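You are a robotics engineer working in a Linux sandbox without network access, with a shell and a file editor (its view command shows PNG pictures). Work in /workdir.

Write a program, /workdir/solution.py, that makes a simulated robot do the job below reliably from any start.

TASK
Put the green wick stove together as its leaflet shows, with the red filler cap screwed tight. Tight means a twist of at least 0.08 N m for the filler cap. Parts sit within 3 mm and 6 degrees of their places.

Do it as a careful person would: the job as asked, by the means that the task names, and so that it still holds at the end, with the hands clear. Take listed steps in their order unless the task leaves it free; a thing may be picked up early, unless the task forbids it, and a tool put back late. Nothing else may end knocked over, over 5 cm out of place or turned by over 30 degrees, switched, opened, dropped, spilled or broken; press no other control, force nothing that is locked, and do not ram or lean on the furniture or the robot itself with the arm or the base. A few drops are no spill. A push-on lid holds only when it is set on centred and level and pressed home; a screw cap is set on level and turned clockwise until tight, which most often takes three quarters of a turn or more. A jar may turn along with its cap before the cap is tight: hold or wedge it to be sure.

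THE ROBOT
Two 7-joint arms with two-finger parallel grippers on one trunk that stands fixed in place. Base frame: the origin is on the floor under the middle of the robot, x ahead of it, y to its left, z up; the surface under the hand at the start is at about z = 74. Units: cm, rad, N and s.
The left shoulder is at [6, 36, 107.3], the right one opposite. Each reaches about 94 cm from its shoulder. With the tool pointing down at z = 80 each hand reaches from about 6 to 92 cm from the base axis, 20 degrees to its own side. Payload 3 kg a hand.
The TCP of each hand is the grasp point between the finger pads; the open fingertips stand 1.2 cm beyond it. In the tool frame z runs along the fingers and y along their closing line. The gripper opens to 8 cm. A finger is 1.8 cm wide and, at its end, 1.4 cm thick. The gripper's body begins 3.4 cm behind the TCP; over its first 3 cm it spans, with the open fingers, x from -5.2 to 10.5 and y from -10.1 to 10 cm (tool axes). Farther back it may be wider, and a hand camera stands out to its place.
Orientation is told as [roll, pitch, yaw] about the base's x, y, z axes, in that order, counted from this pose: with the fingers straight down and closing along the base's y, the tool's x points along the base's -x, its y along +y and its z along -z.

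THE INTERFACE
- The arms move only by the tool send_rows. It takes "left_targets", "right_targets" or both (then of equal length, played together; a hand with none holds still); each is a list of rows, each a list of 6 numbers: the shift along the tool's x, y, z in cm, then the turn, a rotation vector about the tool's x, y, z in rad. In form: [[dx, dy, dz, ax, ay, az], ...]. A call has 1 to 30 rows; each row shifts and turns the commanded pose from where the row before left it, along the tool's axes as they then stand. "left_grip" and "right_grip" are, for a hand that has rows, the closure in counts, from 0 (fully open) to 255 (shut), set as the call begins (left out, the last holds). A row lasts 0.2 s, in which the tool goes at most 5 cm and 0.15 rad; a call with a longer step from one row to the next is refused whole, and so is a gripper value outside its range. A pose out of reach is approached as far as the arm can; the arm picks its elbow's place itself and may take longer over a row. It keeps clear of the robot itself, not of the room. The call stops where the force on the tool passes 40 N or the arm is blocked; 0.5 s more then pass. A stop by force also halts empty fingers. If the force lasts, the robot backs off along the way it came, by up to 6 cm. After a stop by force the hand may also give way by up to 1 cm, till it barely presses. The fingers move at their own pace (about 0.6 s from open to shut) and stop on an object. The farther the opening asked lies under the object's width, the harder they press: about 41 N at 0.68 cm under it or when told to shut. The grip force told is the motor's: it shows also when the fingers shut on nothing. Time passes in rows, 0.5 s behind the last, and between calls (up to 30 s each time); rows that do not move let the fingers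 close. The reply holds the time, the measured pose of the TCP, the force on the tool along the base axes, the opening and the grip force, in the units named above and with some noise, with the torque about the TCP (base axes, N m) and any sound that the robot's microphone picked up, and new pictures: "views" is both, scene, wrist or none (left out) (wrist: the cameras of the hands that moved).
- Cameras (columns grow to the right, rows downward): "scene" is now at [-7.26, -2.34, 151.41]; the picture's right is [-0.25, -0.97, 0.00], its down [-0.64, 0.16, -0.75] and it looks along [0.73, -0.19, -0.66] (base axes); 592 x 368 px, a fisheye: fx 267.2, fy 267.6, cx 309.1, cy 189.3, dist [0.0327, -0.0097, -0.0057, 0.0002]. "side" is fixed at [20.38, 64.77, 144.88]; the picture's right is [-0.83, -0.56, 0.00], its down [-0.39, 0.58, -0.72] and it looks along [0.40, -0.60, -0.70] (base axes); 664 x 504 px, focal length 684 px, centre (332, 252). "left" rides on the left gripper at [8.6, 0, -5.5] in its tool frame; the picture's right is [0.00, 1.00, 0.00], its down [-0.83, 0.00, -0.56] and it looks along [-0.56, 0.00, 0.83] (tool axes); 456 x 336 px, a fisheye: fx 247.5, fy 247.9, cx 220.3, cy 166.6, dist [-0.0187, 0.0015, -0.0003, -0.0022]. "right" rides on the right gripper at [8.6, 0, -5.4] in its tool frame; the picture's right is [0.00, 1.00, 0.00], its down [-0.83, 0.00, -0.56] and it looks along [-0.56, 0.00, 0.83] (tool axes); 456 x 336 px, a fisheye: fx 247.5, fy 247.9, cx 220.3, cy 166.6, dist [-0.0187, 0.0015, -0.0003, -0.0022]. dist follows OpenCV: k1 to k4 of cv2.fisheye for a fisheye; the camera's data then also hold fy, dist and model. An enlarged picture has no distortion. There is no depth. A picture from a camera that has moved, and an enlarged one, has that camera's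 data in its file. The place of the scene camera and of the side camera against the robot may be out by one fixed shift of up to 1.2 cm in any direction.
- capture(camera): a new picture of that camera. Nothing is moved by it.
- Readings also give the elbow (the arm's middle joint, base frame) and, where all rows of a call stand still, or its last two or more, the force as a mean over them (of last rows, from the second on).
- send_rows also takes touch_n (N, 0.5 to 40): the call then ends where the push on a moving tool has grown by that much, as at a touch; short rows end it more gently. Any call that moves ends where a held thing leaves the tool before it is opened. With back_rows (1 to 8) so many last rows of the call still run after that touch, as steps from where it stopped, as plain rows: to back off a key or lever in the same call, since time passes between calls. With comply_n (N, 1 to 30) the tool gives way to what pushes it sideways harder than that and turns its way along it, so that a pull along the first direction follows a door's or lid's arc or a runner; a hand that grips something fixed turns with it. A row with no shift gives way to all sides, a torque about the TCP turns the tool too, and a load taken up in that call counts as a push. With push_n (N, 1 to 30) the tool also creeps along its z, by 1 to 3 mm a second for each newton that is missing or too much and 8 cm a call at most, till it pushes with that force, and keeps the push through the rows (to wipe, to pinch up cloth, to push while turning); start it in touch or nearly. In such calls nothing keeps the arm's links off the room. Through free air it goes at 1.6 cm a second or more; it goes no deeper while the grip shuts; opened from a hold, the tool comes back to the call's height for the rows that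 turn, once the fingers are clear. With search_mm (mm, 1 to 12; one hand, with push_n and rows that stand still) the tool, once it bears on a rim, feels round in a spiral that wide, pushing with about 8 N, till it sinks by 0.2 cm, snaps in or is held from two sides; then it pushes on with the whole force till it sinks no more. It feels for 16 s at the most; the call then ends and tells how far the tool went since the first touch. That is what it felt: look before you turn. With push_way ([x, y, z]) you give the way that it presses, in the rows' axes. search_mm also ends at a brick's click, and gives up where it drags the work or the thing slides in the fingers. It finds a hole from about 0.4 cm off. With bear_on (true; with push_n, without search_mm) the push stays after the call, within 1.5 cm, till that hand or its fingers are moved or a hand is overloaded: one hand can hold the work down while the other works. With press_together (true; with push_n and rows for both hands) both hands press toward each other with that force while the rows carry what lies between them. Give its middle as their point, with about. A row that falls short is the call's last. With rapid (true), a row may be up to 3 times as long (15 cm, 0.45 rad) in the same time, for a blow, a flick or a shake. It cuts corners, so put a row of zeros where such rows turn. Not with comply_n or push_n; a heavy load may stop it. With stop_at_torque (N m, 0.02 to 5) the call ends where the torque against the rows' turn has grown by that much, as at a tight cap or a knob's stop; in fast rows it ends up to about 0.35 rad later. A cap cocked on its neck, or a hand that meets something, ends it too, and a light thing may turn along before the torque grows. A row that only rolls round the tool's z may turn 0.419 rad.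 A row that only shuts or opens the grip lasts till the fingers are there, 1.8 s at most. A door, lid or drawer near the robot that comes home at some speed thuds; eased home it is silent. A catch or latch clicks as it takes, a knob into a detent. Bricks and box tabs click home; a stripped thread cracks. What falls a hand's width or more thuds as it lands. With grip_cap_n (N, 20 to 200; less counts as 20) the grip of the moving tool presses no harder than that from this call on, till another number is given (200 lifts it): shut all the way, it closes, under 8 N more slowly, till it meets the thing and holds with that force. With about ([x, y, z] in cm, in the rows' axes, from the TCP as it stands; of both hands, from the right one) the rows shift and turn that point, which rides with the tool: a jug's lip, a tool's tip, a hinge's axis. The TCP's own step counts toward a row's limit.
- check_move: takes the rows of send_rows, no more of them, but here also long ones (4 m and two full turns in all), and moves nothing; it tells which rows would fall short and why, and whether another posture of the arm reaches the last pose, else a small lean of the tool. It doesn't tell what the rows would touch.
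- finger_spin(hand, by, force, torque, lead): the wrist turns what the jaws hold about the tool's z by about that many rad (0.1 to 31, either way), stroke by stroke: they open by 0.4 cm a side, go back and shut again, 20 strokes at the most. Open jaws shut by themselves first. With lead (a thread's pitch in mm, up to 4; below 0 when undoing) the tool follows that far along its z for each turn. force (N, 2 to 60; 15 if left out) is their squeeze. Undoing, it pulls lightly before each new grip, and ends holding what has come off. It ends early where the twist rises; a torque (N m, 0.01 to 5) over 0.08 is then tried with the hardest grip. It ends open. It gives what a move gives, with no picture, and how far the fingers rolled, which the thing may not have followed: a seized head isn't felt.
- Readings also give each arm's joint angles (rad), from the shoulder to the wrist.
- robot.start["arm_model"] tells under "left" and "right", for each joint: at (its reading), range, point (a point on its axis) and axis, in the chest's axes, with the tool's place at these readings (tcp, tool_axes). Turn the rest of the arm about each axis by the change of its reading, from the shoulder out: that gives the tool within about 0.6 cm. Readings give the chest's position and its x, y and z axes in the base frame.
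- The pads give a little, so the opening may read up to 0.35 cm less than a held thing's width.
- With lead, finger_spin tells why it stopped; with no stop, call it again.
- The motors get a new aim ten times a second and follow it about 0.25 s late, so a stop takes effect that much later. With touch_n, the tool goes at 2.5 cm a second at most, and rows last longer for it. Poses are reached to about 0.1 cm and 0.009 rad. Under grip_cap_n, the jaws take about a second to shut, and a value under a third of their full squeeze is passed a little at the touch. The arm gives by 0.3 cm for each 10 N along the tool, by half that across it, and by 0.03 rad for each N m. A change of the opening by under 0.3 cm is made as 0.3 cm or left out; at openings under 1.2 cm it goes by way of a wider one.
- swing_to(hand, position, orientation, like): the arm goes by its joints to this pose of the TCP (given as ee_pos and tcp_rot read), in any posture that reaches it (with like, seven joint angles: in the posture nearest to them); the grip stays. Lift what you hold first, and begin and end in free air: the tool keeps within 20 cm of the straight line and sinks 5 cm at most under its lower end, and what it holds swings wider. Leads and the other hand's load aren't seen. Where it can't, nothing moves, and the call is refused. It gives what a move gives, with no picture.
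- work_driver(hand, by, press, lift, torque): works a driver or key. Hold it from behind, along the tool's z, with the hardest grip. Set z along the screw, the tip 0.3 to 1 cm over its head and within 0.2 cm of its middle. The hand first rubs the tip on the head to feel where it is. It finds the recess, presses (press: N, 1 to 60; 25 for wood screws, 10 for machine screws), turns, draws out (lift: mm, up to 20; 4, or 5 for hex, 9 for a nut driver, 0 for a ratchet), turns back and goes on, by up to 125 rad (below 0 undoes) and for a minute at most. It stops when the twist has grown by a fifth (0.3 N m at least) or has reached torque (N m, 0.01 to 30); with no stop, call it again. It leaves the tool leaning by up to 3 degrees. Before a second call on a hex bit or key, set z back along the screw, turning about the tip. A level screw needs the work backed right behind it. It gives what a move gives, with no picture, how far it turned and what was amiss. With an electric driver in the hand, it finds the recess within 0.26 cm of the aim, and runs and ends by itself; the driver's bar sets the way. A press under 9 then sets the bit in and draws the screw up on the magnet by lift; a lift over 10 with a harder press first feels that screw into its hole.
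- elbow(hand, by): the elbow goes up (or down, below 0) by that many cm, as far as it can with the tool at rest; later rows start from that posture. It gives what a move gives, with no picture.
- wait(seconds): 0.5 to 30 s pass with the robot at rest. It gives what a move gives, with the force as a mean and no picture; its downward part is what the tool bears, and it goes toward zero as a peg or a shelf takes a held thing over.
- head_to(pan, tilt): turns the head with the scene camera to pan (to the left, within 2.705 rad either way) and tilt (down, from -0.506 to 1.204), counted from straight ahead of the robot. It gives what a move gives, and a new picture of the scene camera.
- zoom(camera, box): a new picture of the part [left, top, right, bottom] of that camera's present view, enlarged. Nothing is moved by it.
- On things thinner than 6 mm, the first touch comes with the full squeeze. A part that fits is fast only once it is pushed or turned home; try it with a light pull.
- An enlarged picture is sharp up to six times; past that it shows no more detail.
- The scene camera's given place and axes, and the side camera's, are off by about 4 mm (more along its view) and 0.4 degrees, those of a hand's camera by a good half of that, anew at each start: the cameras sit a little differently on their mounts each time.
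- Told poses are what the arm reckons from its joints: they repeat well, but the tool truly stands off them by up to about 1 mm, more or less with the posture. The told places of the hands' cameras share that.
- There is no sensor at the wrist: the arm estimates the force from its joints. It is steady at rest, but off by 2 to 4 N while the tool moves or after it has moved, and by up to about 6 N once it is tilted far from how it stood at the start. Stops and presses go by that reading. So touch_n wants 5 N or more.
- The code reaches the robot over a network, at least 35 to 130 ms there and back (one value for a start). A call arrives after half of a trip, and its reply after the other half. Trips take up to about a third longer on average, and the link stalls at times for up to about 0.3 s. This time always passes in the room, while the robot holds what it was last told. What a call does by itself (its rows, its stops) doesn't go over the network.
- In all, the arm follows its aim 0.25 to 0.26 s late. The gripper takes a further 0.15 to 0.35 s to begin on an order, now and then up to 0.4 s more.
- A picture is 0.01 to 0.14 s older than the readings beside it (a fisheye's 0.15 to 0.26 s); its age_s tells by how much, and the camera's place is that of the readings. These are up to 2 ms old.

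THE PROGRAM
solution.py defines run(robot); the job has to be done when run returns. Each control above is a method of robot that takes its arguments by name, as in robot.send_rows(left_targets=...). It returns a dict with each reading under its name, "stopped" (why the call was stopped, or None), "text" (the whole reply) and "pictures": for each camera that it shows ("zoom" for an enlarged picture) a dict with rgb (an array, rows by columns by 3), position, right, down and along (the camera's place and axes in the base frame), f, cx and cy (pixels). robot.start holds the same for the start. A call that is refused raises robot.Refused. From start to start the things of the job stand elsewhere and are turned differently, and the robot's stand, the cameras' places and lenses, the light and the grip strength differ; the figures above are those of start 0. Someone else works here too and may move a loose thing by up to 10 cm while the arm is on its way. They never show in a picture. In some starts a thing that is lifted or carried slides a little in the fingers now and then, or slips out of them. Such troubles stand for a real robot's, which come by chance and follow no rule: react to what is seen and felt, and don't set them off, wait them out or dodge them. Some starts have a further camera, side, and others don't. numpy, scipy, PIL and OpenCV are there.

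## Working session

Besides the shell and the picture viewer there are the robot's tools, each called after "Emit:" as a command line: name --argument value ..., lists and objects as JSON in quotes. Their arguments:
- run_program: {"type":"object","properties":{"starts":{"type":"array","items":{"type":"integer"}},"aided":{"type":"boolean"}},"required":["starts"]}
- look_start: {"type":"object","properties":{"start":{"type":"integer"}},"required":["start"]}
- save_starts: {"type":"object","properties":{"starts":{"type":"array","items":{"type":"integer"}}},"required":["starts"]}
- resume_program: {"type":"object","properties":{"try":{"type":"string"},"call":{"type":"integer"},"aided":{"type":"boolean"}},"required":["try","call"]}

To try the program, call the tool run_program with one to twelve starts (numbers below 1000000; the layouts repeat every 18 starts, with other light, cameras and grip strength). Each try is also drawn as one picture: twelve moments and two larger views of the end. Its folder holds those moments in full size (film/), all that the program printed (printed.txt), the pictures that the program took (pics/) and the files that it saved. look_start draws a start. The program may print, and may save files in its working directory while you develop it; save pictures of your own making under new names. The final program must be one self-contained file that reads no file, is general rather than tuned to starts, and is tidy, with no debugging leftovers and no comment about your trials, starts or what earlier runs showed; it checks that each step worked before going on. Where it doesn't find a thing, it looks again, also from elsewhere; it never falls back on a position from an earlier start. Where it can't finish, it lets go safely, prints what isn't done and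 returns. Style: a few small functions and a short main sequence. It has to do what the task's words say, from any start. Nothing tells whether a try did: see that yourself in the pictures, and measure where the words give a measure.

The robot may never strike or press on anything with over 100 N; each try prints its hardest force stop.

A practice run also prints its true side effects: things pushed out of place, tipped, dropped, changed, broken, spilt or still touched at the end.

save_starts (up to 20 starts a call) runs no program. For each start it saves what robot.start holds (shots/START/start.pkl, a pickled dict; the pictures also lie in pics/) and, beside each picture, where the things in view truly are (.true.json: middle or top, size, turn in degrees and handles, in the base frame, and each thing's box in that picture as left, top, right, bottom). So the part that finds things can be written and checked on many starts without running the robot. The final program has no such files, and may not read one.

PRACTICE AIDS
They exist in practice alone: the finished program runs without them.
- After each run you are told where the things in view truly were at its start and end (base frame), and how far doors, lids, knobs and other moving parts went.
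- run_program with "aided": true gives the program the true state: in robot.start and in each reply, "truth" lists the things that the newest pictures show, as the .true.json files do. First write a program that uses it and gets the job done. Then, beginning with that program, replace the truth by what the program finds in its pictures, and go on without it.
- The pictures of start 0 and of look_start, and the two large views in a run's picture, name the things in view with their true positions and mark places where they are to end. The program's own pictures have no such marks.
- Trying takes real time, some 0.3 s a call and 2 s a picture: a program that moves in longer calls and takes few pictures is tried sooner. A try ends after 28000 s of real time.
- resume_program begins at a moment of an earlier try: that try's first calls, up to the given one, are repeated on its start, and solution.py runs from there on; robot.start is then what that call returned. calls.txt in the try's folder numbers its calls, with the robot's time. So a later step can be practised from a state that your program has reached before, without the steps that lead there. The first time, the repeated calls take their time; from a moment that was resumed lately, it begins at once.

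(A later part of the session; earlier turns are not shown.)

```bash
cd /workdir && cat src/e_find.py src/z_dev.py
```

```text
# ---------------------------------------------------------------- finding things

def calibrate(bench, camera, views, doubt):
    """Learns a camera's mount and colour cast from views of the base; gives the base's pose."""
    def place(unknowns, view):
        seen = view.pose @ inv(frame(unknowns[:, 6:9], unknowns[:, 9:])) @ inv(view.pose)
        return seen @ nudge(base, unknowns[:, :6], BASE.middle)

    base = bench.poses["base"]
    for reaches in ((1.0, 0.7, 0.5, 0.3, 0.2, 0.12, 0.08), (0.2, 0.12, 0.08, 0.06, 0.05)):
        unknowns, agreed = refine(BASE, views, place, doubt, reaches)
        base = nudge(base, unknowns[:6], BASE.middle)
    if agreed < 0.45:
        raise Trouble(f"the {camera.name} camera's views of the base don't agree")
    camera.error = camera.error @ frame(unknowns[6:9], unknowns[9:])
    wood = apply(base, around(np.radians(np.r_[35:145, 215:325]), 11.5))
    tones = [[view.read(tone, view.project(wood)) for tone in view.tones()[:2]] for view in views]
    tones = np.concatenate(tones, axis=1)
    camera.tint = camera.tint + np.median(tones[:, tones[0] > np.median(tones[0])], axis=1) - [0.22, -0.33]
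    return base


def neck_side(pose, views):
    """Of the three turns of the base at which its sockets fit, the one at which the neck does."""
    options = pose @ spin(THIRDS)
    mouths = apply(options, NECK + around(ROUND, 0.6) + 6 * UP)
    return options[np.argmin(sum(view.read(view.map(View.colour, "green"), view.project(mouths)).mean(-1) for view in views))]


def find_base(bench):
    """Finds the base with the head camera, then fixes its pose and all three cameras' mounts from close by."""
    for pan in (0.0, 0.5, -0.5):
        middle = around(np.array(pan), 58.0) + BOARD_TOP * UP
        wide = bench.head_views([middle], 55, pan)
        pose = search(BASE, wide, bench.guesses("base", middle, (36, 40), 2.0), LEVEL)[1]
        close = bench.head_views([place_of(pose) + BASE.middle], 15, pan)
        merit, pose = search(BASE, close, bench.guesses("base", place_of(pose), (3, 3), 0.6), LEVEL)
        if merit > 0.5:
            break
    else:
        raise Trouble("the base is nowhere to be seen")
    bench.poses["base"] = neck_side(pose, close)
    for arm in bench.arms[::-1]:
        views = bench.views_of(arm, "base", (9.0, 15.0, 9.0), 3.0)
        guesses = frame(grid((0, 0, 0), (3, 3, 0), 0.5)) @ bench.poses["base"]
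        bench.poses["base"] = neck_side(search(BASE, views, guesses, LEVEL)[1], views)
        bench.poses["base"] = calibrate(bench, arm.camera, views, (*LEVEL, 0.15, 0.15, 0.3, 0.005, 0.005, 0.005))
    bench.head.error = inv(close[0].pose) @ frame(place_of(bench.poses["base"]) - place_of(pose)) @ close[0].pose
    close[0].pose = close[0].pose @ bench.head.error
    calibrate(bench, bench.head, close, (1e-4,) * 6 + (0.8, 0.8, 0.8, 0.005, 0.005, 0.005))


def track_base(bench, arm):
    """Follows the base, which slides when it is pushed; gives how far it is seen to have gone."""
    believed = bench.poses["base"]
    for span, step, turns in ((1, 0.33, np.arange(-0.1, 0.11, 0.05)), (12, 1.0, np.arange(-0.9, 0.91, 0.15))):
        view = bench.look(arm, "base", margin=span + 1)
        guesses = frame(grid((0, 0, 0), (span, span, 0), step))[:, None] @ believed @ spin(turns)
        merit, pose = refit(BASE, [view], believed, guesses, (0.3, 0.3, 0.005, 0.001, 0.001, 0.03))
        if merit > 0.52:
            bench.shift_base(pose)
            break
    return norm(place_of(bench.poses["base"]) - place_of(believed))


def spot(bench, name, views, guesses, doubt=(1, 1, 0.3, 0.1, 0.1, 0.3), least=0.5):
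    """Notes where a thing is if one of the guesses leads to it; tells whether one did."""
    if len(guesses):
        for view in views:
            view.screens = bench.bodies(but=(name,))
        merit, pose = search(shape_of(name), views, guesses, doubt)
        if merit > least:
            bench.poses[name] = pose
            return True
    return False


def survey(bench):
    """Notes where the board, the leaflet and the loose parts are, as the head camera shows them."""
    middle = place_of(bench.poses["base"])
    tiles = bench.head_views([middle + (2, y, 2) for y in (-44, -15, 14, 38)], 23)
    if "board" not in bench.poses:
        spot(bench, "board", tiles, frame(grid((0, 0, 0), (10, 10, 0), 1.0)) @ bench.poses["base"], LEVEL, 0.0)
    beyond = middle + (30, 12, 0)
    spot(bench, "leaflet", bench.head_views([beyond + 12 * UP], 42), bench.guesses("leaflet", beyond, (14, 24), 1.5), LEVEL)
    loose = [name for name in ("heat shield", *LEGS, "outer chimney", "inner chimney", "burner ring", "pan support", "filler cap")
             if name not in bench.mounted]
    for name in loose:
        bench.poses.pop(name, None)
    for name in loose:
        if name in LEGS:
            hole = apply(bench.poses["board"], RACK_HOLES)[LEGS.index(name)]
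            spot(bench, name, tiles, frame(grid(hole, (0.6, 0.6, 0), 0.3)), (0.3, 0.3, 0.1, 0.01, 0.01, 0.01), 0.3)
        else:
            spot(bench, name, tiles, bench.guesses(name, middle + (0, -5, 0), (24, 54), 1.0))


def sweep(bench, name):
    """Looks for a part from above with the hand cameras, along the whole board and beside it."""
    for y, x in [(y, x) for y in (-45, -20, 15, 38) for x in (-12, 12)]:
        point = place_of(bench.poses["base"]) + (x, y, 0)
        arm = bench.nearest_arm(point)
        poses = frame(grid(point + 30 * UP, (12, 12, 0), 6))[:, None] @ spin(ROUND[::2]) @ DOWN
        aim = (poses @ arm.mount @ lift(42.0))[..., :2, 3]
        cost = bench.cost(arm, poses, 8.0, 0.0) + 0.2 * norm(aim - point[:2], axis=-1)
        if np.isfinite(cost.min()):
            bench.travel(arm, poses.reshape(-1, 4, 4)[cost.argmin()])
            bench.link.call("wait", seconds=0.5)
            view = arm.camera.enlarge(arm.pose @ arm.mount, point[None], 19)
            if spot(bench, name, [view], bench.guesses(name, point, (16, 16), 0.8), least=SURE[shape_of(name)]):
                yield


def right_way_up(name, pose, views):
    """The outer chimney's ends differ only in the first row of holes, which is whole at its top."""
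    if PARTS[name].shape is not OUTER or tilt_of(pose) < 0.8:
        return pose
    flipped = pose @ lift(9.2) @ pitch(np.pi)
    if tilt_of(flipped) < 0.8:
        return flipped

    def holes(pose):
        total = 0
        for view in views:
            eye = apply(inv(pose), view.eye[None])[0]
            band = around(np.arctan2(eye[1], eye[0]) + np.linspace(-0.7, 0.7, 60), 2.75) + lift(np.array([8.68, 8.74, 8.8]))[:, None, :3, 3]
            total += np.log(view.read(view.image, view.project(apply(pose, band)))[..., 1]).std(-1).mean()
        return total
    return max(pose, flipped, key=holes)


def inspect(bench, name):
    """Fits a part in two close views about where it is believed to be; gives the views if it is there."""
    shape, believed = shape_of(name), bench.poses[name]
    arm = bench.nearest_arm(bench.middle(name))
    views = bench.views_of(arm, name)
    if norm((bench.middle(name) - bench.middle("base"))[:2]) < BASE.radius:
        track_base(bench, arm)
    guesses = frame(grid((0, 0, 0), (1.2, 1.2, 0.4), 0.4)) @ believed
    fit = refit(shape, views, believed, guesses, SNUG)
    if fit[0] < 0.75 or tilt_of(fit[1]) > 0.1:
        askew = nudge(believed, DICE.normal(size=(2400, 6)) * [1, 1, 1, 0.2, 0.2, 0.2], shape.middle)
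        for guesses in (askew, bench.guesses(name, bench.middle(name), (1.5, 1.5), 0.5)):
            if len(guesses):
                fit = max(fit, search(shape, views, guesses, LOOSE), key=merit_of)
    merit, pose = fit
    if merit < SURE[shape]:
        return None
    bench.poses[name] = right_way_up(name, pose, views)
    return views


def whereabouts(bench, name):
    """Tries one idea after another of where a part is: as noted, near there, and anywhere on the table."""
    if name in bench.poses:
        yield
        for distance in (16.0, 22.0):
            arm, middle = bench.nearest_arm(bench.middle(name)), bench.middle(name)
            bench.visit(arm, name, distance=distance)
            if spot(bench, name, [bench.look(arm, name, margin=distance - 2)], bench.guesses(name, middle, (distance - 2,) * 2, 0.7)):
                yield
        survey(bench)
        if name in bench.poses:
            yield
    bench.poses.pop(name, None)
    yield from sweep(bench, name)


def locate(bench, name):
    """Finds a part exactly; gives the views that show it, or None."""
    for _ in whereabouts(bench, name):
        views = inspect(bench, name)
        if views:
            return views
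    bench.poses.pop(name, None)
    return None


# DEV
import time as _t, pickle as _pk, os as _os, traceback as _tb
np.set_printoptions(precision=2, suppress=True, linewidth=200)
_S = dict(bench=None, n=0, calls=0, truth={}, f=None, depth=0)
def _log(*a):
    if _S['f'] is None: _S['f'] = open('log.txt', 'w')
    b = _S['bench']
    print(f"[{_S['calls']} {b.link.readings['time_s'] if b else 0:.0f}s]", *a, file=_S['f'], flush=True)
_NAMES = {id(BASE): 'stove base', id(CAP): 'filler cap', id(RING): 'burner ring', id(INNER): 'inner chimney', id(OUTER): 'outer chimney', id(SHIELD): 'heat shield', id(LEG): 'stove leg', id(SUPPORT): 'pan support', id(BOARD): 'stove parts board', id(LEAFLET): 'stove leaflet'}
def _cmp(shape, pose, views):
    c = apply(pose, shape.middle[None])[0]; out = f'{c} tilt {np.degrees(tilt_of(pose)):.1f}'
    T = [t for v in views for t in (v.truth or []) if t['name'] == _NAMES[id(shape)]][::-1]
    if T:
        t = min(T, key=lambda t: round(norm(c - t['centre']), 0))
        if shape is SUPPORT: c = min((apply(pose @ spin(a), np.array([[.9, 0, 1.2]]))[0] for a in THIRDS), key=lambda c: norm(c - t['centre']))
        out += f" err {c - t['centre']} true tilt {t['tilt']}"
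    return out
def _draw(shape, pose, views, tag):
    ims = []
    for v in views[-4:]:
        im = v.rgb.copy(); _, px, _, sh = edges(shape, pose, v, 1, v.screens); px = px[sh & v.covers(px)]
        for x, y in np.rint(px).astype(int): im[y:y + 2, x:x + 2] = (0, 255, 255) if shape is CAP else (255, 0, 255)
        ims.append(cv2.resize(im, (456, 456)))
    _S['n'] += 1; _os.makedirs('o', exist_ok=True)
    cv2.imwrite(f"o/{_S['n']:03d}_{tag}.jpg", np.hstack(ims)[..., ::-1]); return _S['n']
def _keep(n, shape, views, extra):
    nm = {id(s): k for k, s in globals().items() if isinstance(s, Shape)}
    _pk.dump(dict(shape=nm[id(shape)], views=[dict(call=v.call, f=v.f, centre=v.centre, pose=v.pose, tint=v.tint, detail=v.detail, truth=v.truth, png=cv2.imencode('.png', v.rgb)[1], screens=[(nm.get(id(s)) or float(2 * s.blocks[0][1][1]), p) for s, p in v.screens]) for v in views], **extra), open(f'o/{n:03d}.pkl', 'wb'))
_call = Link.call
def call(self, control, **k):
    r = _call(self, control, **k); _S['calls'] += 1; _S['last'] = r
    if r.get('stopped'): _log('   stop', control, str(r['stopped']).replace('the force on the tool changed by as much as was asked; the commanded pose now', 'TOUCH').split(' lies')[0][:110], [r.get(h + '_force') for h in ('left', 'right') if h + '_targets' in k])
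    if control == 'check_move' and 'fall short' in r['text']: _log('   check', r['text'][-260:].replace('\n', ' | '))
    if control == 'finger_spin': _log('   spin', r[k['hand'] + '_ee_pos'], r[k['hand'] + '_force'], ' | '.join(l for l in r['text'].split('\n') if not l.startswith(('left_', 'right_', 'chest', 'head', 'time_s'))))
    elif 'sound' in r['text'].lower() or 'heard' in r['text'].lower(): _log('   sound', [l for l in r['text'].split('\n') if 'sound' in l.lower() or 'heard' in l.lower()])
    return r
Link.call = call
_vi = View.__init__
def vi(self, picture, *a):
    _vi(self, picture, *a); self.rgb = picture['rgb']; self.truth = _S['last'].get('truth'); self.call = _S['calls']
View.__init__ = vi
_search, _settle, _refit = search, settle, refit
def _note(shape, views, r, doubt, poses, start=None):
    who = _tb.extract_stack()[-3].name; n = _draw(shape, r[1], views, who); poses = poses.reshape(-1, 4, 4)
    if who != 'spot' or len(views) < 3: _keep(n, shape, views, dict(who=who, pose=r[1], merit=r[0], doubt=doubt, start=start, poses=poses.astype(np.float32) if len(poses) < 3000 else None))
    _log(f'  #{n} {who} {_NAMES[id(shape)]} {r[0]:.2f}', _cmp(shape, r[1], views))
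def search(shape, views, poses, doubt, count=4):
    _S['depth'] += 1; r = _search(shape, views, poses, doubt, count); _S['depth'] -= 1
    if not _S['depth']: _note(shape, views, r, doubt, poses)
    return r
def refit(shape, views, pose, poses, doubt):
    _S['depth'] += 1; r = _refit(shape, views, pose, poses, doubt); _S['depth'] -= 1
    _note(shape, views, r, doubt, poses, pose); return r
def settle(shape, views, pose, doubt):
    r = _settle(shape, views, pose, doubt)
    if not _S['depth']:
        who = _tb.extract_stack()[-2].name; n = _draw(shape, r[1], views[-1:], who) if len(views) == 1 else 0
        if n: _keep(n, shape, views, dict(who=who, pose=r[1], merit=r[0], doubt=doubt, start=pose))
        if n: _log(f'  #{n} {who} {_NAMES[id(shape)]} {r[0]:.2f}', _cmp(shape, r[1], views[-1:]))
    return r
def _wrap(name, after=None):
    f = globals()[name]
    def g(*a, **k):
        t = _t.process_time(); r = f(*a, **k)
        _log(name, *(after(a, r) if after else ())); return r
    globals()[name] = g
def _ang(arm, p):
    l, w, h = arm.angles(p); return f'{place_of(p)} lean {np.degrees(norm(l)):.0f} heading {np.degrees(h):.0f} wound {w:.1f}'
_wrap('calibrate', lambda a, r: (a[1].name, place_of(a[1].error), np.degrees(turn_of(a[1].error)), a[1].tint, place_of(r), np.degrees(turn_of(r)[2]).round(2)))
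_wrap('plan', lambda a, r: (a[1], r[0].side, 'final' if r[3] else 'spot', 'grip', place_of(r[1]), np.degrees(tilt_of(r[1] @ DOWN)).round(), 'pick', _ang(r[0], a[0].poses[a[1]] @ r[1]), 'place', _ang(r[0], r[2] @ r[1])))
_wrap('examine', lambda a, r: ('foot in tool', place_of(a[1].held), 'axis', a[1].held[:3, 2], 'opening', a[1].reading('opening')))
_wrap('is_seated', lambda a, r: (a[1], r, place_of(inv(a[0].poses['base']) @ a[0].poses[a[1]])))
_wrap('let_go'); _wrap('recover'); _wrap('survey')
_bi = Bench.__init__
def bi(self, robot): _bi(self, robot); _S['bench'] = self
Bench.__init__ = bi
_ti = Trouble.__init__
def ti(self, *a): _ti(self, *a); _log('TROUBLE', *a)
Trouble.__init__ = ti
_run = run
def run(robot):
    try: _run(robot)
    except Exception: _log('CRASH', _tb.format_exc()); print('CRASH')
    _log('END', _S['bench'].mounted, f'{_t.process_time():.0f}cpu')
```

```bash
cd /workdir && cat src/f_work.py; cat mk.sh ed.py rp.py sm.py ov.py
```

```text
# ---------------------------------------------------------------- planning

def free_seats(bench, name):
    """The places on the stove where a part may go."""
    seats = bench.poses["base"] @ PARTS[name].seats
    others = [bench.poses[leg] for leg in LEGS if leg in bench.mounted and leg != name]
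    if name in LEGS:
        return seats[[all(norm(place_of(seat) - place_of(other)) > 3 for other in others) for seat in seats]]
    return seats


def is_seated(bench, name):
    shape, pose = shape_of(name), bench.poses[name]
    top = 2 * shape.middle[None]
    misses = (apply(free_seats(bench, name), top) - apply(pose, top))[:, 0]
    fits = (norm(misses[:, :2], axis=1) < (1.0 if shape is LEG else 0.3)) & (np.abs(misses[:, 2]) < 0.25)
    return fits.any() and tilt_of(pose) < np.radians(5) and (shape is not CAP or bench.tight)


def free_spots(bench, name, ways):
    """A few roomy places on the board to set a part down, the nearer the better."""
    shape, board = shape_of(name), bench.poses["board"]
    border = shape.cloud[:, 0].max() + 1.5 if tilt_of(ways[0]) < 0.1 else shape.radius + 1
    places = apply(board, grid((0, 0, 0), (12.25 - border, 43 - border, 0), 1.5))
    cloud = bench.cloud(place_of(board), 80, but=(name,))
    room = cKDTree(cloud[cloud[:, 2] > BOARD_TOP + 0.2, :2]).query(places[:, :2])[0] - border
    merit = np.minimum(room, 7) - 0.08 * norm(places - bench.middle(name), axis=1) - 0.3 * np.maximum(places[:, 0] - 68, 0)
    return [frame(place_of(spot)) @ way for spot in distinct(BASE, frame(places[room > 0]), merit[room > 0], 12)[::2] for way in ways]


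def goals(bench, name):
    """Where to take a part, by preference: its seat, upright on the board, or lying with its top toward the robot."""
    shape = shape_of(name)
    yield free_seats(bench, name)[:1], True
    if shape is not LEG:
        yield free_spots(bench, name, [np.eye(4)]), False
    lying = [way for way in rests(shape) if abs(way[2, 2]) < 0.1 and way[0, 2] < -0.8]
    if lying and tilt_of(bench.poses[name]) > 0.8:
        yield free_spots(bench, name, lying[::2]), False


def plan(bench, name):
    """Chooses an arm, a grip and a goal; gives the arm, the tool's pose on the part, the goal and whether it is the seat."""
    part, pose = PARTS[name], bench.poses[name]
    if part.turns is ROUND:
        level = np.arctan2(pose[2, 1], pose[2, 0])
        pose = bench.poses[name] = pose @ spin(level)
    first = bench.nearest_arm(bench.middle(name))
    picks = pose @ spin(part.turns)[:, None] @ part.grips
    depth = place_of(part.grips)[:, 2] - place_of(part.grips)[0, 2]
    pick_costs = {}
    for places, final in goals(bench, name):
        for arm in (first, bench.arms[first is bench.arms[0]]):
            if arm not in pick_costs:
                pick_costs[arm] = bench.cost(arm, picks, part.approach, 10.0, but=(name,)) + np.maximum(depth, 0)
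                if tilt_of(pose) > 0.1:
                    pick_costs[arm] += 4 * np.abs(picks[..., 2, 1])
            usable = np.isfinite(pick_costs[arm].min(0)) & (tilt_of(part.grips @ DOWN) < (part.steepest if final else 4))
            options = []
            for goal in places if usable.any() else ():
                rise = max(part.stages[0], 17.0 * (name in LEGS)) + 3 if final else 8.0
                sets = goal @ spin(part.turns)[:, None] @ part.grips[usable]
                costs = bench.cost(arm, sets, part.release, rise, but=(name,))
                eyes = place_of(sets @ arm.mount).reshape(-1, 3)
                costs += 3 * bench.hidden(name, apply(goal, around(ROUND, part.shape.cloud[:, 0].max()) + 2.5 * UP), eyes).reshape(costs.shape)
                for k, grip in enumerate(np.nonzero(usable)[0]):
                    for a in np.argsort(pick_costs[arm][:, grip])[:2]:
                        for b in np.argsort(costs[:, k])[:2]:
                            options.append((pick_costs[arm][a, grip] + costs[b, k], picks[a, grip], sets[b, k], rise))
            for cost, start, end, rise in sorted(options, key=lambda option: option[0])[:25]:
                if np.isfinite(cost):
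                    if norm(place_of(arm.pose) - place_of(start)) > 35:
                        bench.visit(arm, name)
                    if arm.can_pass([lift(10.0) @ start, start, lift(10.0) @ start, lift(rise) @ end, end]):
                        grip = inv(pose) @ start
                        return arm, grip, end @ inv(grip), final
    raise Trouble(f"there is no way to take the {name}")


# ---------------------------------------------------------------- handling

def same_turn(name, pose, like):
    turns = PARTS[name].turns
    return respin(pose, like, np.radians(np.arange(0, 360, 0.1)) if turns is ROUND else turns)


def confirm(bench, arm, name, views):
    """Takes a further view of a part that is about to be gripped, to see that it has stayed put."""
    shape, pose = shape_of(name), bench.poses[name]
    view = bench.look(arm, name)
    merit, found = settle(shape, [view], pose, SNUG)
    if merit < 0.5 or norm(place_of(found) - place_of(pose)) > 0.6:
        raise Trouble(f"the {name} is no longer where it was")
    bench.poses[name] = settle(shape, [*views, view], pose, SNUG)[1]


def examine(bench, arm):
    """Measures how the held part sits in the fingers."""
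    name, part = arm.holding, PARTS[arm.holding]
    if arm.grips:
        view = bench.look(arm, name, arm.pose @ arm.held, 2.0)
        down = UP @ arm.pose[:3, :3] * -1
        slides = frame(np.outer(np.arange(-0.6, 3.1, 0.3), down))[:, None] @ pitch(np.arange(-0.3, 0.31, 0.05))
        guesses = arm.pose @ frame(grid((0, 0, 0), (0.6, 0, 0), 0.3))[:, None, None] @ slides @ arm.held
        merit, pose = refit(part.shape, [view], arm.pose @ arm.held, guesses, SNUG)
        if merit > 0.5:
            arm.held = same_turn(name, inv(arm.pose) @ pose, arm.held)
            bench.poses[name] = arm.pose @ arm.held
            return
    raise Trouble(f"the {name} is not in the fingers as it should be")


def unscrew(bench, arm):
    """Frees a cap that sits badly on its neck."""
    bench.tight = False
    bench.link.call("finger_spin", hand=arm.side, by=-25, force=20, torque=0.3, lead=-3)
    if not arm.grips:
        raise Trouble("the filler cap does not come off")


def pick(bench, arm, name, grip, views):
    part = PARTS[name]
    top = apply(bench.poses[name], part.shape.cloud)[:, 2].max()
    tool = bench.poses[name] @ grip
    bench.travel(arm, lift(top + 4.0 - tool[2, 3]) @ tool)
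    arm.grip(part.approach)
    confirm(bench, arm, name, views)
    tool = bench.poses[name] @ grip
    arm.move(frame((*place_of(tool)[:2], arm.pose[2, 3])) @ frame(-place_of(tool)) @ tool)
    if arm.feel(tool, 0.4) and arm.pose[2, 3] > tool[2, 3] + 0.3:
        raise Trouble(f"the hand touched something on its way to the {name}")
    confirm(bench, arm, name, views)
    arm.grip(0)
    arm.holding, arm.held = name, inv(arm.pose) @ bench.poses[name]
    if part.shape is CAP and norm(place_of(bench.poses[name]) - place_of(free_seats(bench, name)[0])) < 1.8:
        unscrew(bench, arm)
    arm.move(lift(4.5) @ arm.pose, 1.0)
    examine(bench, arm)


def let_go(bench, arm):
    """Opens the fingers a little and draws them up clear of what they held."""
    name = arm.holding
    bench.poses[name] = arm.pose @ arm.held
    arm.grip(max(PARTS[name].release, arm.reading("opening")))
    arm.holding = None
    top = apply(bench.poses[name], shape_of(name).cloud)[:, 2].max()
    arm.move(lift(max(top + 3.5 - arm.pose[2, 3], 2)) @ arm.pose, 1.0)
    arm.grip(8)


def set_down(bench, arm, goal):
    bench.travel(arm, lift(3.0) @ goal @ inv(arm.held))
    examine(bench, arm)
    arm.move(lift(1.5) @ goal @ inv(arm.held))
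    arm.feel(lift(-0.7) @ goal @ inv(arm.held), 0.2)
    let_go(bench, arm)


def screw_tight(bench, arm):
    """Turns the cap until the twist rises, and notes whether it did."""
    for _ in range(4):
        text = bench.link.call("finger_spin", hand=arm.side, by=6.3, force=20, torque=0.13, lead=3)["text"]
        bench.tight = "torque asked for" in text
        if bench.tight:
            break


def thread_pins(bench, arm, goal):
    """Lowers the support's lugs one by one, each over its own pin, since the legs lean in their sockets."""
    tips = np.array([apply(bench.poses[leg], 2 * LEG.middle[None])[0] for leg in LEGS])
    lugs, heights = apply(goal, SOCKETS), np.full(3, 1.7)
    for k, lug in enumerate(lugs):
        aside = (tips[norm(tips - lug, axis=1).argmin()] - lug) * [1, 1, 0]
        for heights[k] in (1.7, 0.75):
            turn = Rotation.align_vectors(SOCKETS + np.outer(heights - heights.mean(), UP), SOCKETS)[0].as_rotvec()
            if arm.feel(frame(aside) @ goal @ frame(heights.mean() * UP, turn) @ inv(arm.held), 0.2):
                return
    arm.feel(lift(0.6) @ goal @ inv(arm.held), 0.2)


def insert(bench, arm, goal):
    """Lines the held part up over its seat and lowers it by touch, trying again where it catches."""
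    name, part = arm.holding, PARTS[arm.holding]
    seat = inv(bench.poses["base"]) @ goal
    sink = 1.0 if part.shape is CAP else 0.0

    def tool(height):
        return lift(height) @ bench.poses["base"] @ seat @ inv(arm.held)

    bench.travel(arm, tool(part.stages[0] + 1.5))
    for _ in range(4):
        for height, lower in zip(part.stages, (*part.stages[1:], sink - 0.6)):
            examine(bench, arm)
            if part.shape is not SUPPORT and track_base(bench, arm) > 1.5:
                raise Trouble("the base has been moved")
            arm.move(tool(height), 0.5)
            arm.move(tool(height), 0.5)
            if part.shape is SUPPORT:
                thread_pins(bench, arm, bench.poses["base"] @ seat)
            touched = arm.feel(tool(lower))
            if touched:
                break
        examine(bench, arm)
        above = (inv(bench.poses["base"] @ seat) @ bench.poses[name])[2, 3]
        if touched and above < sink + 0.3:
            if part.shape is CAP:
                screw_tight(bench, arm)
                arm.held = inv(arm.pose) @ bench.poses["base"] @ seat
            return let_go(bench, arm)
        arm.move(lift(part.stages[0] - above) @ arm.pose, 1.0)
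    raise Trouble(f"the {name} does not go into its seat")


def recover(bench):
    """Gets the hands clear after a mishap, setting down whatever they still hold."""
    for arm in bench.arms:
        name = arm.holding
        if name and arm.grips:
            arm.drive(lift(6.0) @ arm.pose, 1.0)
            spot = free_spots(bench, name, [np.eye(4)])[0]
            goal = same_turn(name, spot, arm.pose @ arm.held)
            bench.travel(arm, lift(4.0) @ goal @ inv(arm.held))
            arm.feel(lift(-1.0) @ goal @ inv(arm.held))
            let_go(bench, arm)
        elif name:
            bench.poses[name] = arm.pose @ arm.held
            bench.poses[name][2, 3] = BOARD_TOP
            arm.holding = None
        if arm.pose[2, 3] < 100:
            arm.drive(lift(6.0) @ arm.pose, 1.0)
        arm.grip(8)


def install(bench, name):
    """Brings one part to its seat; tells whether it is seen to sit there."""
    for attempt in range(8):
        try:
            if PARTS[name].shape is SUPPORT and attempt and not is_seated(bench, name):
                for leg in LEGS:
                    inspect(bench, leg)
            views = locate(bench, name)
            if not views:
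                print(f"The {name} is nowhere to be seen.")
                break
            if is_seated(bench, name):
                bench.mounted.append(name)
                return True
            arm, grip, goal, final = plan(bench, name)
            pick(bench, arm, name, grip, views)
            (insert if final else set_down)(bench, arm, goal)
        except Trouble as trouble:
            print(f"{name}: {trouble}")
            recover(bench)
    return False


def run(robot):
    bench = Bench(robot)
    try:
        find_base(bench)
        survey(bench)
        for name in ORDER:
            if not install(bench, name):
                break
        bench.park(*bench.arms)
    except Trouble as trouble:
        print(trouble)
    missing = [name for name in ORDER if name not in bench.mounted]
    print("Not done: " + ", ".join(missing) if missing else "The stove is assembled.")
#!/bin/bash
cd /workdir
if [ "$1" = final ]; then cat src/[a-f]_*.py > solution.py; else cat src/[a-z]_*.py > solution.py; fi
python -c "import time;t=time.time();import solution;print('ok',round(time.time()-t,1),{k:len(p.grips) for k,p in solution.PARTS.items()})"
def sub(f, a, b, n=1):
    f = '/workdir/src/' + {'a':'a_geometry','b':'b_vision','c':'c_robot','d':'d_bench','e':'e_find','f':'f_work','z':'z_dev'}[f] + '.py'
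    s = open(f).read(); assert s.count(a) >= 1, (f, a); assert n == 0 or s.count(a) == 1, ('many', f, a); open(f, 'w').write(s.replace(a, b))
# replay helper for o/NNN.pkl
import sys,glob,time,pickle,numpy as np,cv2
np.set_printoptions(precision=2,suppress=True,linewidth=200)
for f in sorted(glob.glob('/workdir/src/[a-f]_*.py')): exec(compile(open(f).read(),f,'exec'))
NAMES = {'BASE': 'stove base', 'CAP': 'filler cap', 'RING': 'burner ring', 'INNER': 'inner chimney', 'OUTER': 'outer chimney', 'SHIELD': 'heat shield', 'LEG': 'stove leg', 'SUPPORT': 'pan support'}
def get(run,n=None):
    d=pickle.load(open(run if n is None else f'/workdir/runs/{run}/o/{n:03d}.pkl','rb')); V=[]
    for z in d['views']:
        rgb=cv2.imdecode(z['png'],1); v=View(dict(rgb=rgb,f=z['f'],cx=z['centre'][0],cy=z['centre'][1]),z['pose'],np.zeros(3),z['tint']); v.detail=z['detail']; v.rgb=rgb; v.truth=z['truth']; v.call=z['call']
        v.screens=[(globals()[s] if isinstance(s,str) else hand_shape(round(s,1)),p) for s,p in z['screens']]; V.append(v)
    d['views']=V; d['name']=d['shape']; d['shape']=globals()[d['shape']]; return d
def truth(d,pose=None):
    c=apply(d['pose'] if pose is None else pose,d['shape'].middle[None])[0]
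    T=[t for v in d['views'] for t in (v.truth or []) if t['name']==NAMES.get(d['name'])][::-1]
    return min(T,key=lambda t:round(norm(c-t['centre']))) if T else None
def draw(v,items,size=456):
    im=v.rgb.copy()
    for it in items:
        _,px,_,sh=edges(it[0],it[1],v,1,v.screens); px=px[sh&v.covers(px)]
        for x,y in np.rint(px).astype(int): im[y:y+2,x:x+2]=it[2] if len(it)>2 else (255,0,255)
    return cv2.resize(im,(size,size))
def sheet(ims,c=4,k=1):
    ims=[np.dstack([np.uint8(255*np.clip(i,0,1))]*3) if i.ndim==2 else i for i in ims]; s=ims[0].shape[1::-1]; ims=[cv2.resize(i,s) for i in ims]
    c=min(c,len(ims)); ims=ims+[0*ims[0]]*(-len(ims)%c)
    W=np.vstack([np.hstack(ims[j:j+c]) for j in range(0,len(ims),c)]); cv2.imwrite('/tmp/a.png',cv2.resize(W,None,fx=k,fy=k,interpolation=cv2.INTER_AREA)[...,::-1])
# short summary of run logs
import sys,glob,re
for d in sorted(glob.glob(f'/workdir/runs/{sys.argv[1]}*/log.txt')):
    L=open(d).read().split('\n'); print('==',d.split('/')[-2])
    for l in L:
        if re.search(r'TROUBLE|CRASH|END|sound|passed its limit|blocked|Error|left the tool|slid|slip',l) or (len(sys.argv)>2 and re.search(sys.argv[2],l)): print('  ',l[:190])
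import sys,glob,cv2,numpy as np
d=sys.argv[1]; ims=[]
for n in sys.argv[2:]:
    f=glob.glob(f'/workdir/runs/{d}/o/{int(n):03d}_*.jpg')[0]; im=cv2.imread(f)
    for k in range(0,im.shape[1],456):
        t=im[:,k:k+456].copy(); cv2.putText(t,f.split('/')[-1][:-4],(3,14),0,.5,(0,255,255),1); ims.append(t)
c=min(4,len(ims)); ims+=[0*ims[0]]*(-len(ims)%c)
W=np.vstack([np.hstack(ims[k:k+c]) for k in range(0,len(ims),c)])
if len(ims)>4: W=cv2.resize(W,None,fx=.8,fy=.8,interpolation=cv2.INTER_AREA)
cv2.imwrite('/tmp/a.png',W)
```

```bash
cd /workdir && ls runs | tail -30; for s in 4 10; do echo == $s; head -40 runs/017_start$s/log.txt | cut -c1-220; done; grep -h calibrate runs/017*/log.txt | cut -c1-160
```

```text
010_start6
010_start7
010_start8
010_start9
011_start3
012_start12
012_start3
013_start12
014_start3
015_start12
015_start14
015_start15
015_start2
015_start3
016_start12
016_start14
016_start2
016_start3
017_start0
017_start1
017_start10
017_start11
017_start13
017_start16
017_start4
017_start5
017_start6
017_start7
017_start8
017_start9
== 4
[8 12s]   #1 find_base stove base 0.74 [42.5  -5.96 79.31] tilt 0.0 err [ 0.9  -0.96  0.01] true tilt 0
[10 14s]   #2 find_base stove base 0.85 [42.47 -6.   79.3 ] tilt 0.0 err [ 0.87 -1.    0.  ] true tilt 0
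[22 31s]   #3 find_base stove base 0.46 [41.64 -4.99 79.29] tilt 0.1 err [ 0.04  0.01 -0.01] true tilt 0
[22 31s] calibrate right [0.01 0.11 0.12] [-0.11  0.09  0.05] [0.02 0.03] [41.62 -5.04 74.89] 1.25
[38 61s]   #4 find_base stove base 0.71 [41.67 -4.98 79.3 ] tilt 0.0 err [0.07 0.02 0.  ] true tilt 0
[38 61s] calibrate left [ 0.01 -0.01 -0.08] [ 0.07 -0.14 -0.1 ] [ 0.04 -0.01] [41.63 -4.96 74.9 ] 1.75
[38 61s] calibrate scene [-0.57  0.6  -0.2 ] [-0.06 -0.31 -0.12] [ 0.01 -0.  ] [41.63 -4.96 74.9 ] 1.75
[47 78s]   #5 spot stove parts board 0.74 [41.58 -5.08 76.3 ] tilt 0.0
[49 81s]   #6 spot stove leaflet 0.68 [78.61  1.82 87.24] tilt 0.0
[49 81s]   #7 spot heat shield 0.83 [ 46.39 -35.48  80.8 ] tilt 0.6 err [-0.51  0.32  0.7 ] true tilt 0
[49 81s]   #8 spot stove leg 0.71 [ 34.53 -31.31  82.51] tilt 1.0 err [ 0.23 -0.11  0.01] true tilt 0
[49 81s]   #9 spot stove leg 0.74 [ 34.62 -37.08  82.52] tilt 0.2 err [ 0.22 -0.08  0.02] true tilt 0
[49 81s]   #10 spot stove leg 0.65 [ 34.86 -42.97  82.52] tilt 1.0 err [ 0.26 -0.17  0.02] true tilt 0
[49 81s]   #11 spot outer chimney 0.82 [ 47.24 -25.24  79.64] tilt 0.6 err [ 0.04 -0.04  0.14] true tilt 0
[49 81s]   #12 spot inner chimney 0.91 [ 48.29 -45.99  78.91] tilt 0.3 err [ 0.39 -0.29 -0.19] true tilt 0
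[49 81s]   #13 spot burner ring 0.83 [36.64 11.38 75.83] tilt 4.0 err [-0.06 -0.02 -0.27] true tilt 0
[49 81s]   #14 spot pan support 0.78 [39.81 30.45 76.13] tilt 0.3 err [-0.13 -0.03  0.03] true tilt 0
[49 81s]   #15 spot filler cap 0.93 [49.45 16.73 75.83] tilt 1.1 err [-0.15 -0.07  0.13] true tilt 0
[49 81s] survey
[56 109s]   #16 inspect filler cap 0.91 [49.67 16.82 75.8 ] tilt 0.4 err [0.07 0.02 0.1 ] true tilt 0
[56 109s] is_seated filler cap False [ 8.7  21.52  0.06]
[57 109s] plan filler cap left final grip [-0.   0.   1.8] 0.0 pick [49.66 16.81 76.75] lean 0 heading -72 wound -0.1 place [34.24 -5.18 81.7 ] lean 0 heading -28 wound 1.3
[62 115s]   #17 confirm filler cap 0.96 [49.71 16.68 75.65] tilt 0.9 err [ 0.11 -0.12 -0.05] true tilt 0
[66 120s]   #18 confirm filler cap 0.95 [49.72 16.69 75.67] tilt 1.0 err [ 0.12 -0.11 -0.03] true tilt 0
[70 124s]   #19 examine filler cap 0.85 [49.65 16.72 80.17] tilt 1.7 err [ 0.05 -0.08 -0.03] true tilt 0
[70 124s] examine foot in tool [-0.17 -0.06  1.95] axis [ 0.03  0.02 -1.  ] opening 2.78
[75 130s]   #20 examine filler cap 0.86 [34.18 -5.11 84.97] tilt 3.2 err [ 0.08 -0.01  0.07] true tilt 2
[75 130s] examine foot in tool [0.05 0.04 1.87] axis [-0.03  0.01 -1.  ] opening 2.78
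[77 132s]   #21 track_base stove base 0.80 [41.6  -4.95 79.3 ] tilt 0.1 err [-0.    0.05 -0.  ] true tilt 0
[80 137s]    stop send_rows stopped in row 9 (left hand): TOUCH [[1.5, -0.4, -0.1]]
[82 138s]   #22 examine filler cap 0.88 [34.2  -5.18 81.4 ] tilt 1.2 err [ 0.1  -0.08  0.  ] true tilt 0
[82 138s] examine foot in tool [-0.02  0.03  1.92] axis [-0.01  0.01 -1.  ] opening 2.78
[83 158s]    spin [34.17, -5.2, 82.22] [-0.5, -1.1, -0.4] fingers rolled: 6.301 | strokes: 3
[84 196s]    stop finger_spin the twist at the wrist rose to the torque asked for []
[84 196s]    spin [34.37, -5.13, 81.96] [-0.1, -1.1, -1.9] fingers rolled: 5.829 | strokes: 4 | stopped: the twist at the wrist rose to the torque asked for
[87 200s] let_go
[101 221s]   #23 track_base stove base 0.61 [41.83 -4.96 79.3 ] tilt 0.1 err [ 0.33 -0.06  0.  ] true tilt 0
[101 221s]   #24 inspect filler cap 0.78 [34.2  -5.2  80.72] tilt 3.0 err [ 0.1  -0.1  -0.08] true tilt 0
[101 221s] is_seated filler cap True [-7.62  0.02  4.97]
[110 238s]   #25 inspect burner ring 0.76 [36.7  11.37 75.91] tilt 3.2 err [-0.   -0.03 -0.19] true tilt 0
== 10
[8 12s]   #1 find_base stove base 0.68 [56.64 -4.88 79.3 ] tilt 0.1 err [ 0.14 -0.38 -0.  ] true tilt 0
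[10 14s]   #2 find_base stove base 0.77 [56.69 -4.94 79.3 ] tilt 0.1 err [ 0.19 -0.44  0.  ] true tilt 0
[22 32s]   #3 find_base stove base 0.37 [56.35 -4.55 79.3 ] tilt 0.0 err [-0.15 -0.05 -0.  ] true tilt 0
[22 32s] TROUBLE the right camera's views of the base don't agree
[22 32s] END [] 4cpu
[22 33s] calibrate right [-0.06 -0.1  -0.1 ] [-0.22 -0.11 -0.05] [ 0.06 -0.05] [57.47 -4.46 74.9 ] -1.46
[37 60s] calibrate left [ 0.06 -0.08 -0.1 ] [0.48 0.11 0.02] [ 0.08 -0.07] [57.46 -4.58 74.9 ] -1.6
[37 60s] calibrate scene [-0.16  0.18 -0.04] [-0.05 -0.02  0.14] [ 0.03 -0.07] [57.46 -4.58 74.9 ] -1.6
[22 33s] calibrate right [ 0.02 -0.1   0.3 ] [-0.19  0.06  0.03] [-0.14  0.04] [61.79 -4.57 74.9 ] 1.46
[36 60s] calibrate left [ 0.18 -0.12 -0.27] [ 0.03  0.1  -0.05] [ 0.05 -0.07] [61.69 -4.61 74.9 ] 1.7
[36 60s] calibrate scene [ 0.35  0.66 -0.01] [ 0.22 -0.12  0.15] [ 0.02 -0.08] [61.69 -4.61 74.9 ] 1.7
[22 29s] calibrate right [ 0.11  0.12 -0.22] [0.03 0.18 0.05] [-0.02  0.04] [50.82 -0.11 74.9 ] 2.49
[38 58s] calibrate left [ 0.05  0.04 -0.16] [ 0.19  0.01 -0.01] [-0.04  0.04] [50.71 -0.09 74.9 ] 2.38
[38 58s] calibrate scene [ 0.48  0.45 -0.13] [ 0.08 -0.06 -0.43] [-0.04  0.03] [50.71 -0.09 74.9 ] 2.38
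[22 31s] calibrate right [-0.06  0.03 -0.1 ] [ 0.14 -0.17 -0.07] [-0.04  0.06] [54.03 -9.2  74.9 ] -0.39
[37 59s] calibrate left [ 0.14 -0.03  0.33] [0.3  0.19 0.04] [-0.02  0.05] [54.19 -9.18 74.9 ] -0.79
[37 59s] calibrate scene [-0.51 -0.16  0.1 ] [ 0.03 -0.14  0.27] [-0.05  0.03] [54.19 -9.18 74.9 ] -0.79
[22 31s] calibrate right [-0.19 -0.08 -0.17] [ 0.17 -0.07  0.07] [-0.05  0.05] [49.72  3.94 74.9 ] 2.28
[38 60s] calibrate left [-0.01 -0.    0.12] [-0.11  0.03  0.03] [0.02 0.01] [49.58  4.13 74.9 ] 2.5
[38 60s] calibrate scene [-0.    0.03  0.13] [-0.12 -0.18 -0.28] [ 0.04 -0.01] [49.58  4.13 74.9 ] 2.5
[22 31s] calibrate right [0.01 0.11 0.12] [-0.11  0.09  0.05] [0.02 0.03] [41.62 -5.04 74.89] 1.25
[38 61s] calibrate left [ 0.01 -0.01 -0.08] [ 0.07 -0.14 -0.1 ] [ 0.04 -0.01] [41.63 -4.96 74.9 ] 1.75
[38 61s] calibrate scene [-0.57  0.6  -0.2 ] [-0.06 -0.31 -0.12] [ 0.01 -0.  ] [41.63 -4.96 74.9 ] 1.75
[22 32s] calibrate right [ 0.13 -0.26  0.11] [-0.12  0.02 -0.11] [ 0.02 -0.01] [77.69  1.32 74.9 ] -1.67
[36 60s] calibrate left [-0.12  0.04  0.19] [ 0.25 -0.2   0.03] [ 0.04 -0.03] [77.6   1.18 74.9 ] -1.87
[36 60s] calibrate scene [-0.13  1.14  0.59] [-0.16 -0.09  0.21] [ 0.05 -0.06] [77.6   1.18 74.9 ] -1.87
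[21 31s] calibrate right [ 0.11  0.04 -0.13] [-0.12  0.16  0.04] [-0.   -0.01] [62.83 -1.25 74.9 ] -0.75
[35 58s] calibrate left [ 0.06  0.22 -0.41] [-0.05  0.01 -0.03] [ 0.01 -0.02] [62.72 -1.36 74.91] -0.53
[35 58s] calibrate scene [0.78 0.51 0.41] [ 0.04 -0.01 -0.21] [ 0.06 -0.09] [62.72 -1.36 74.91] -0.53
[22 32s] calibrate right [-0.06  0.16 -0.16] [-0.16 -0.1  -0.03] [-0.02  0.  ] [46.39 -9.28 74.91] -1.01
[37 59s] calibrate left [-0.08  0.18  0.33] [0.11 0.01 0.06] [-0.01 -0.01] [46.45 -9.18 74.9 ] -1.34
[37 59s] calibrate scene [0.1  0.44 0.06] [0.   0.53 0.33] [ 0.03 -0.04] [46.45 -9.18 74.9 ] -1.34
[22 30s] calibrate right [0.01 0.07 0.1 ] [-0.1  -0.08 -0.06] [ 0.03 -0.04] [51.45 -0.97 74.91] 0.63
[38 58s] calibrate left [ 0.02  0.12 -0.3 ] [0.11 0.06 0.02] [ 0.02 -0.05] [51.38 -1.02 74.9 ] 0.6
[38 58s] calibrate scene [0.35 0.6  0.09] [ 0.09  0.05 -0.08] [ 0.03 -0.08] [51.38 -1.02 74.9 ] 0.6
[22 33s] calibrate right [-0.06  0.04 -0.09] [0.21 0.18 0.16] [-0.02  0.  ] [47.73 -4.77 74.91] 0.05
[38 64s] calibrate left [ 0.08  0.08 -0.51] [-0.02 -0.08 -0.11] [ 0.01 -0.02] [47.9  -4.67 74.9 ] 0.29
[38 64s] calibrate scene [0.2  0.09 1.43] [-0.15 -0.09 -0.21] [-0.01 -0.02] [47.9  -4.67 74.9 ] 0.29
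```

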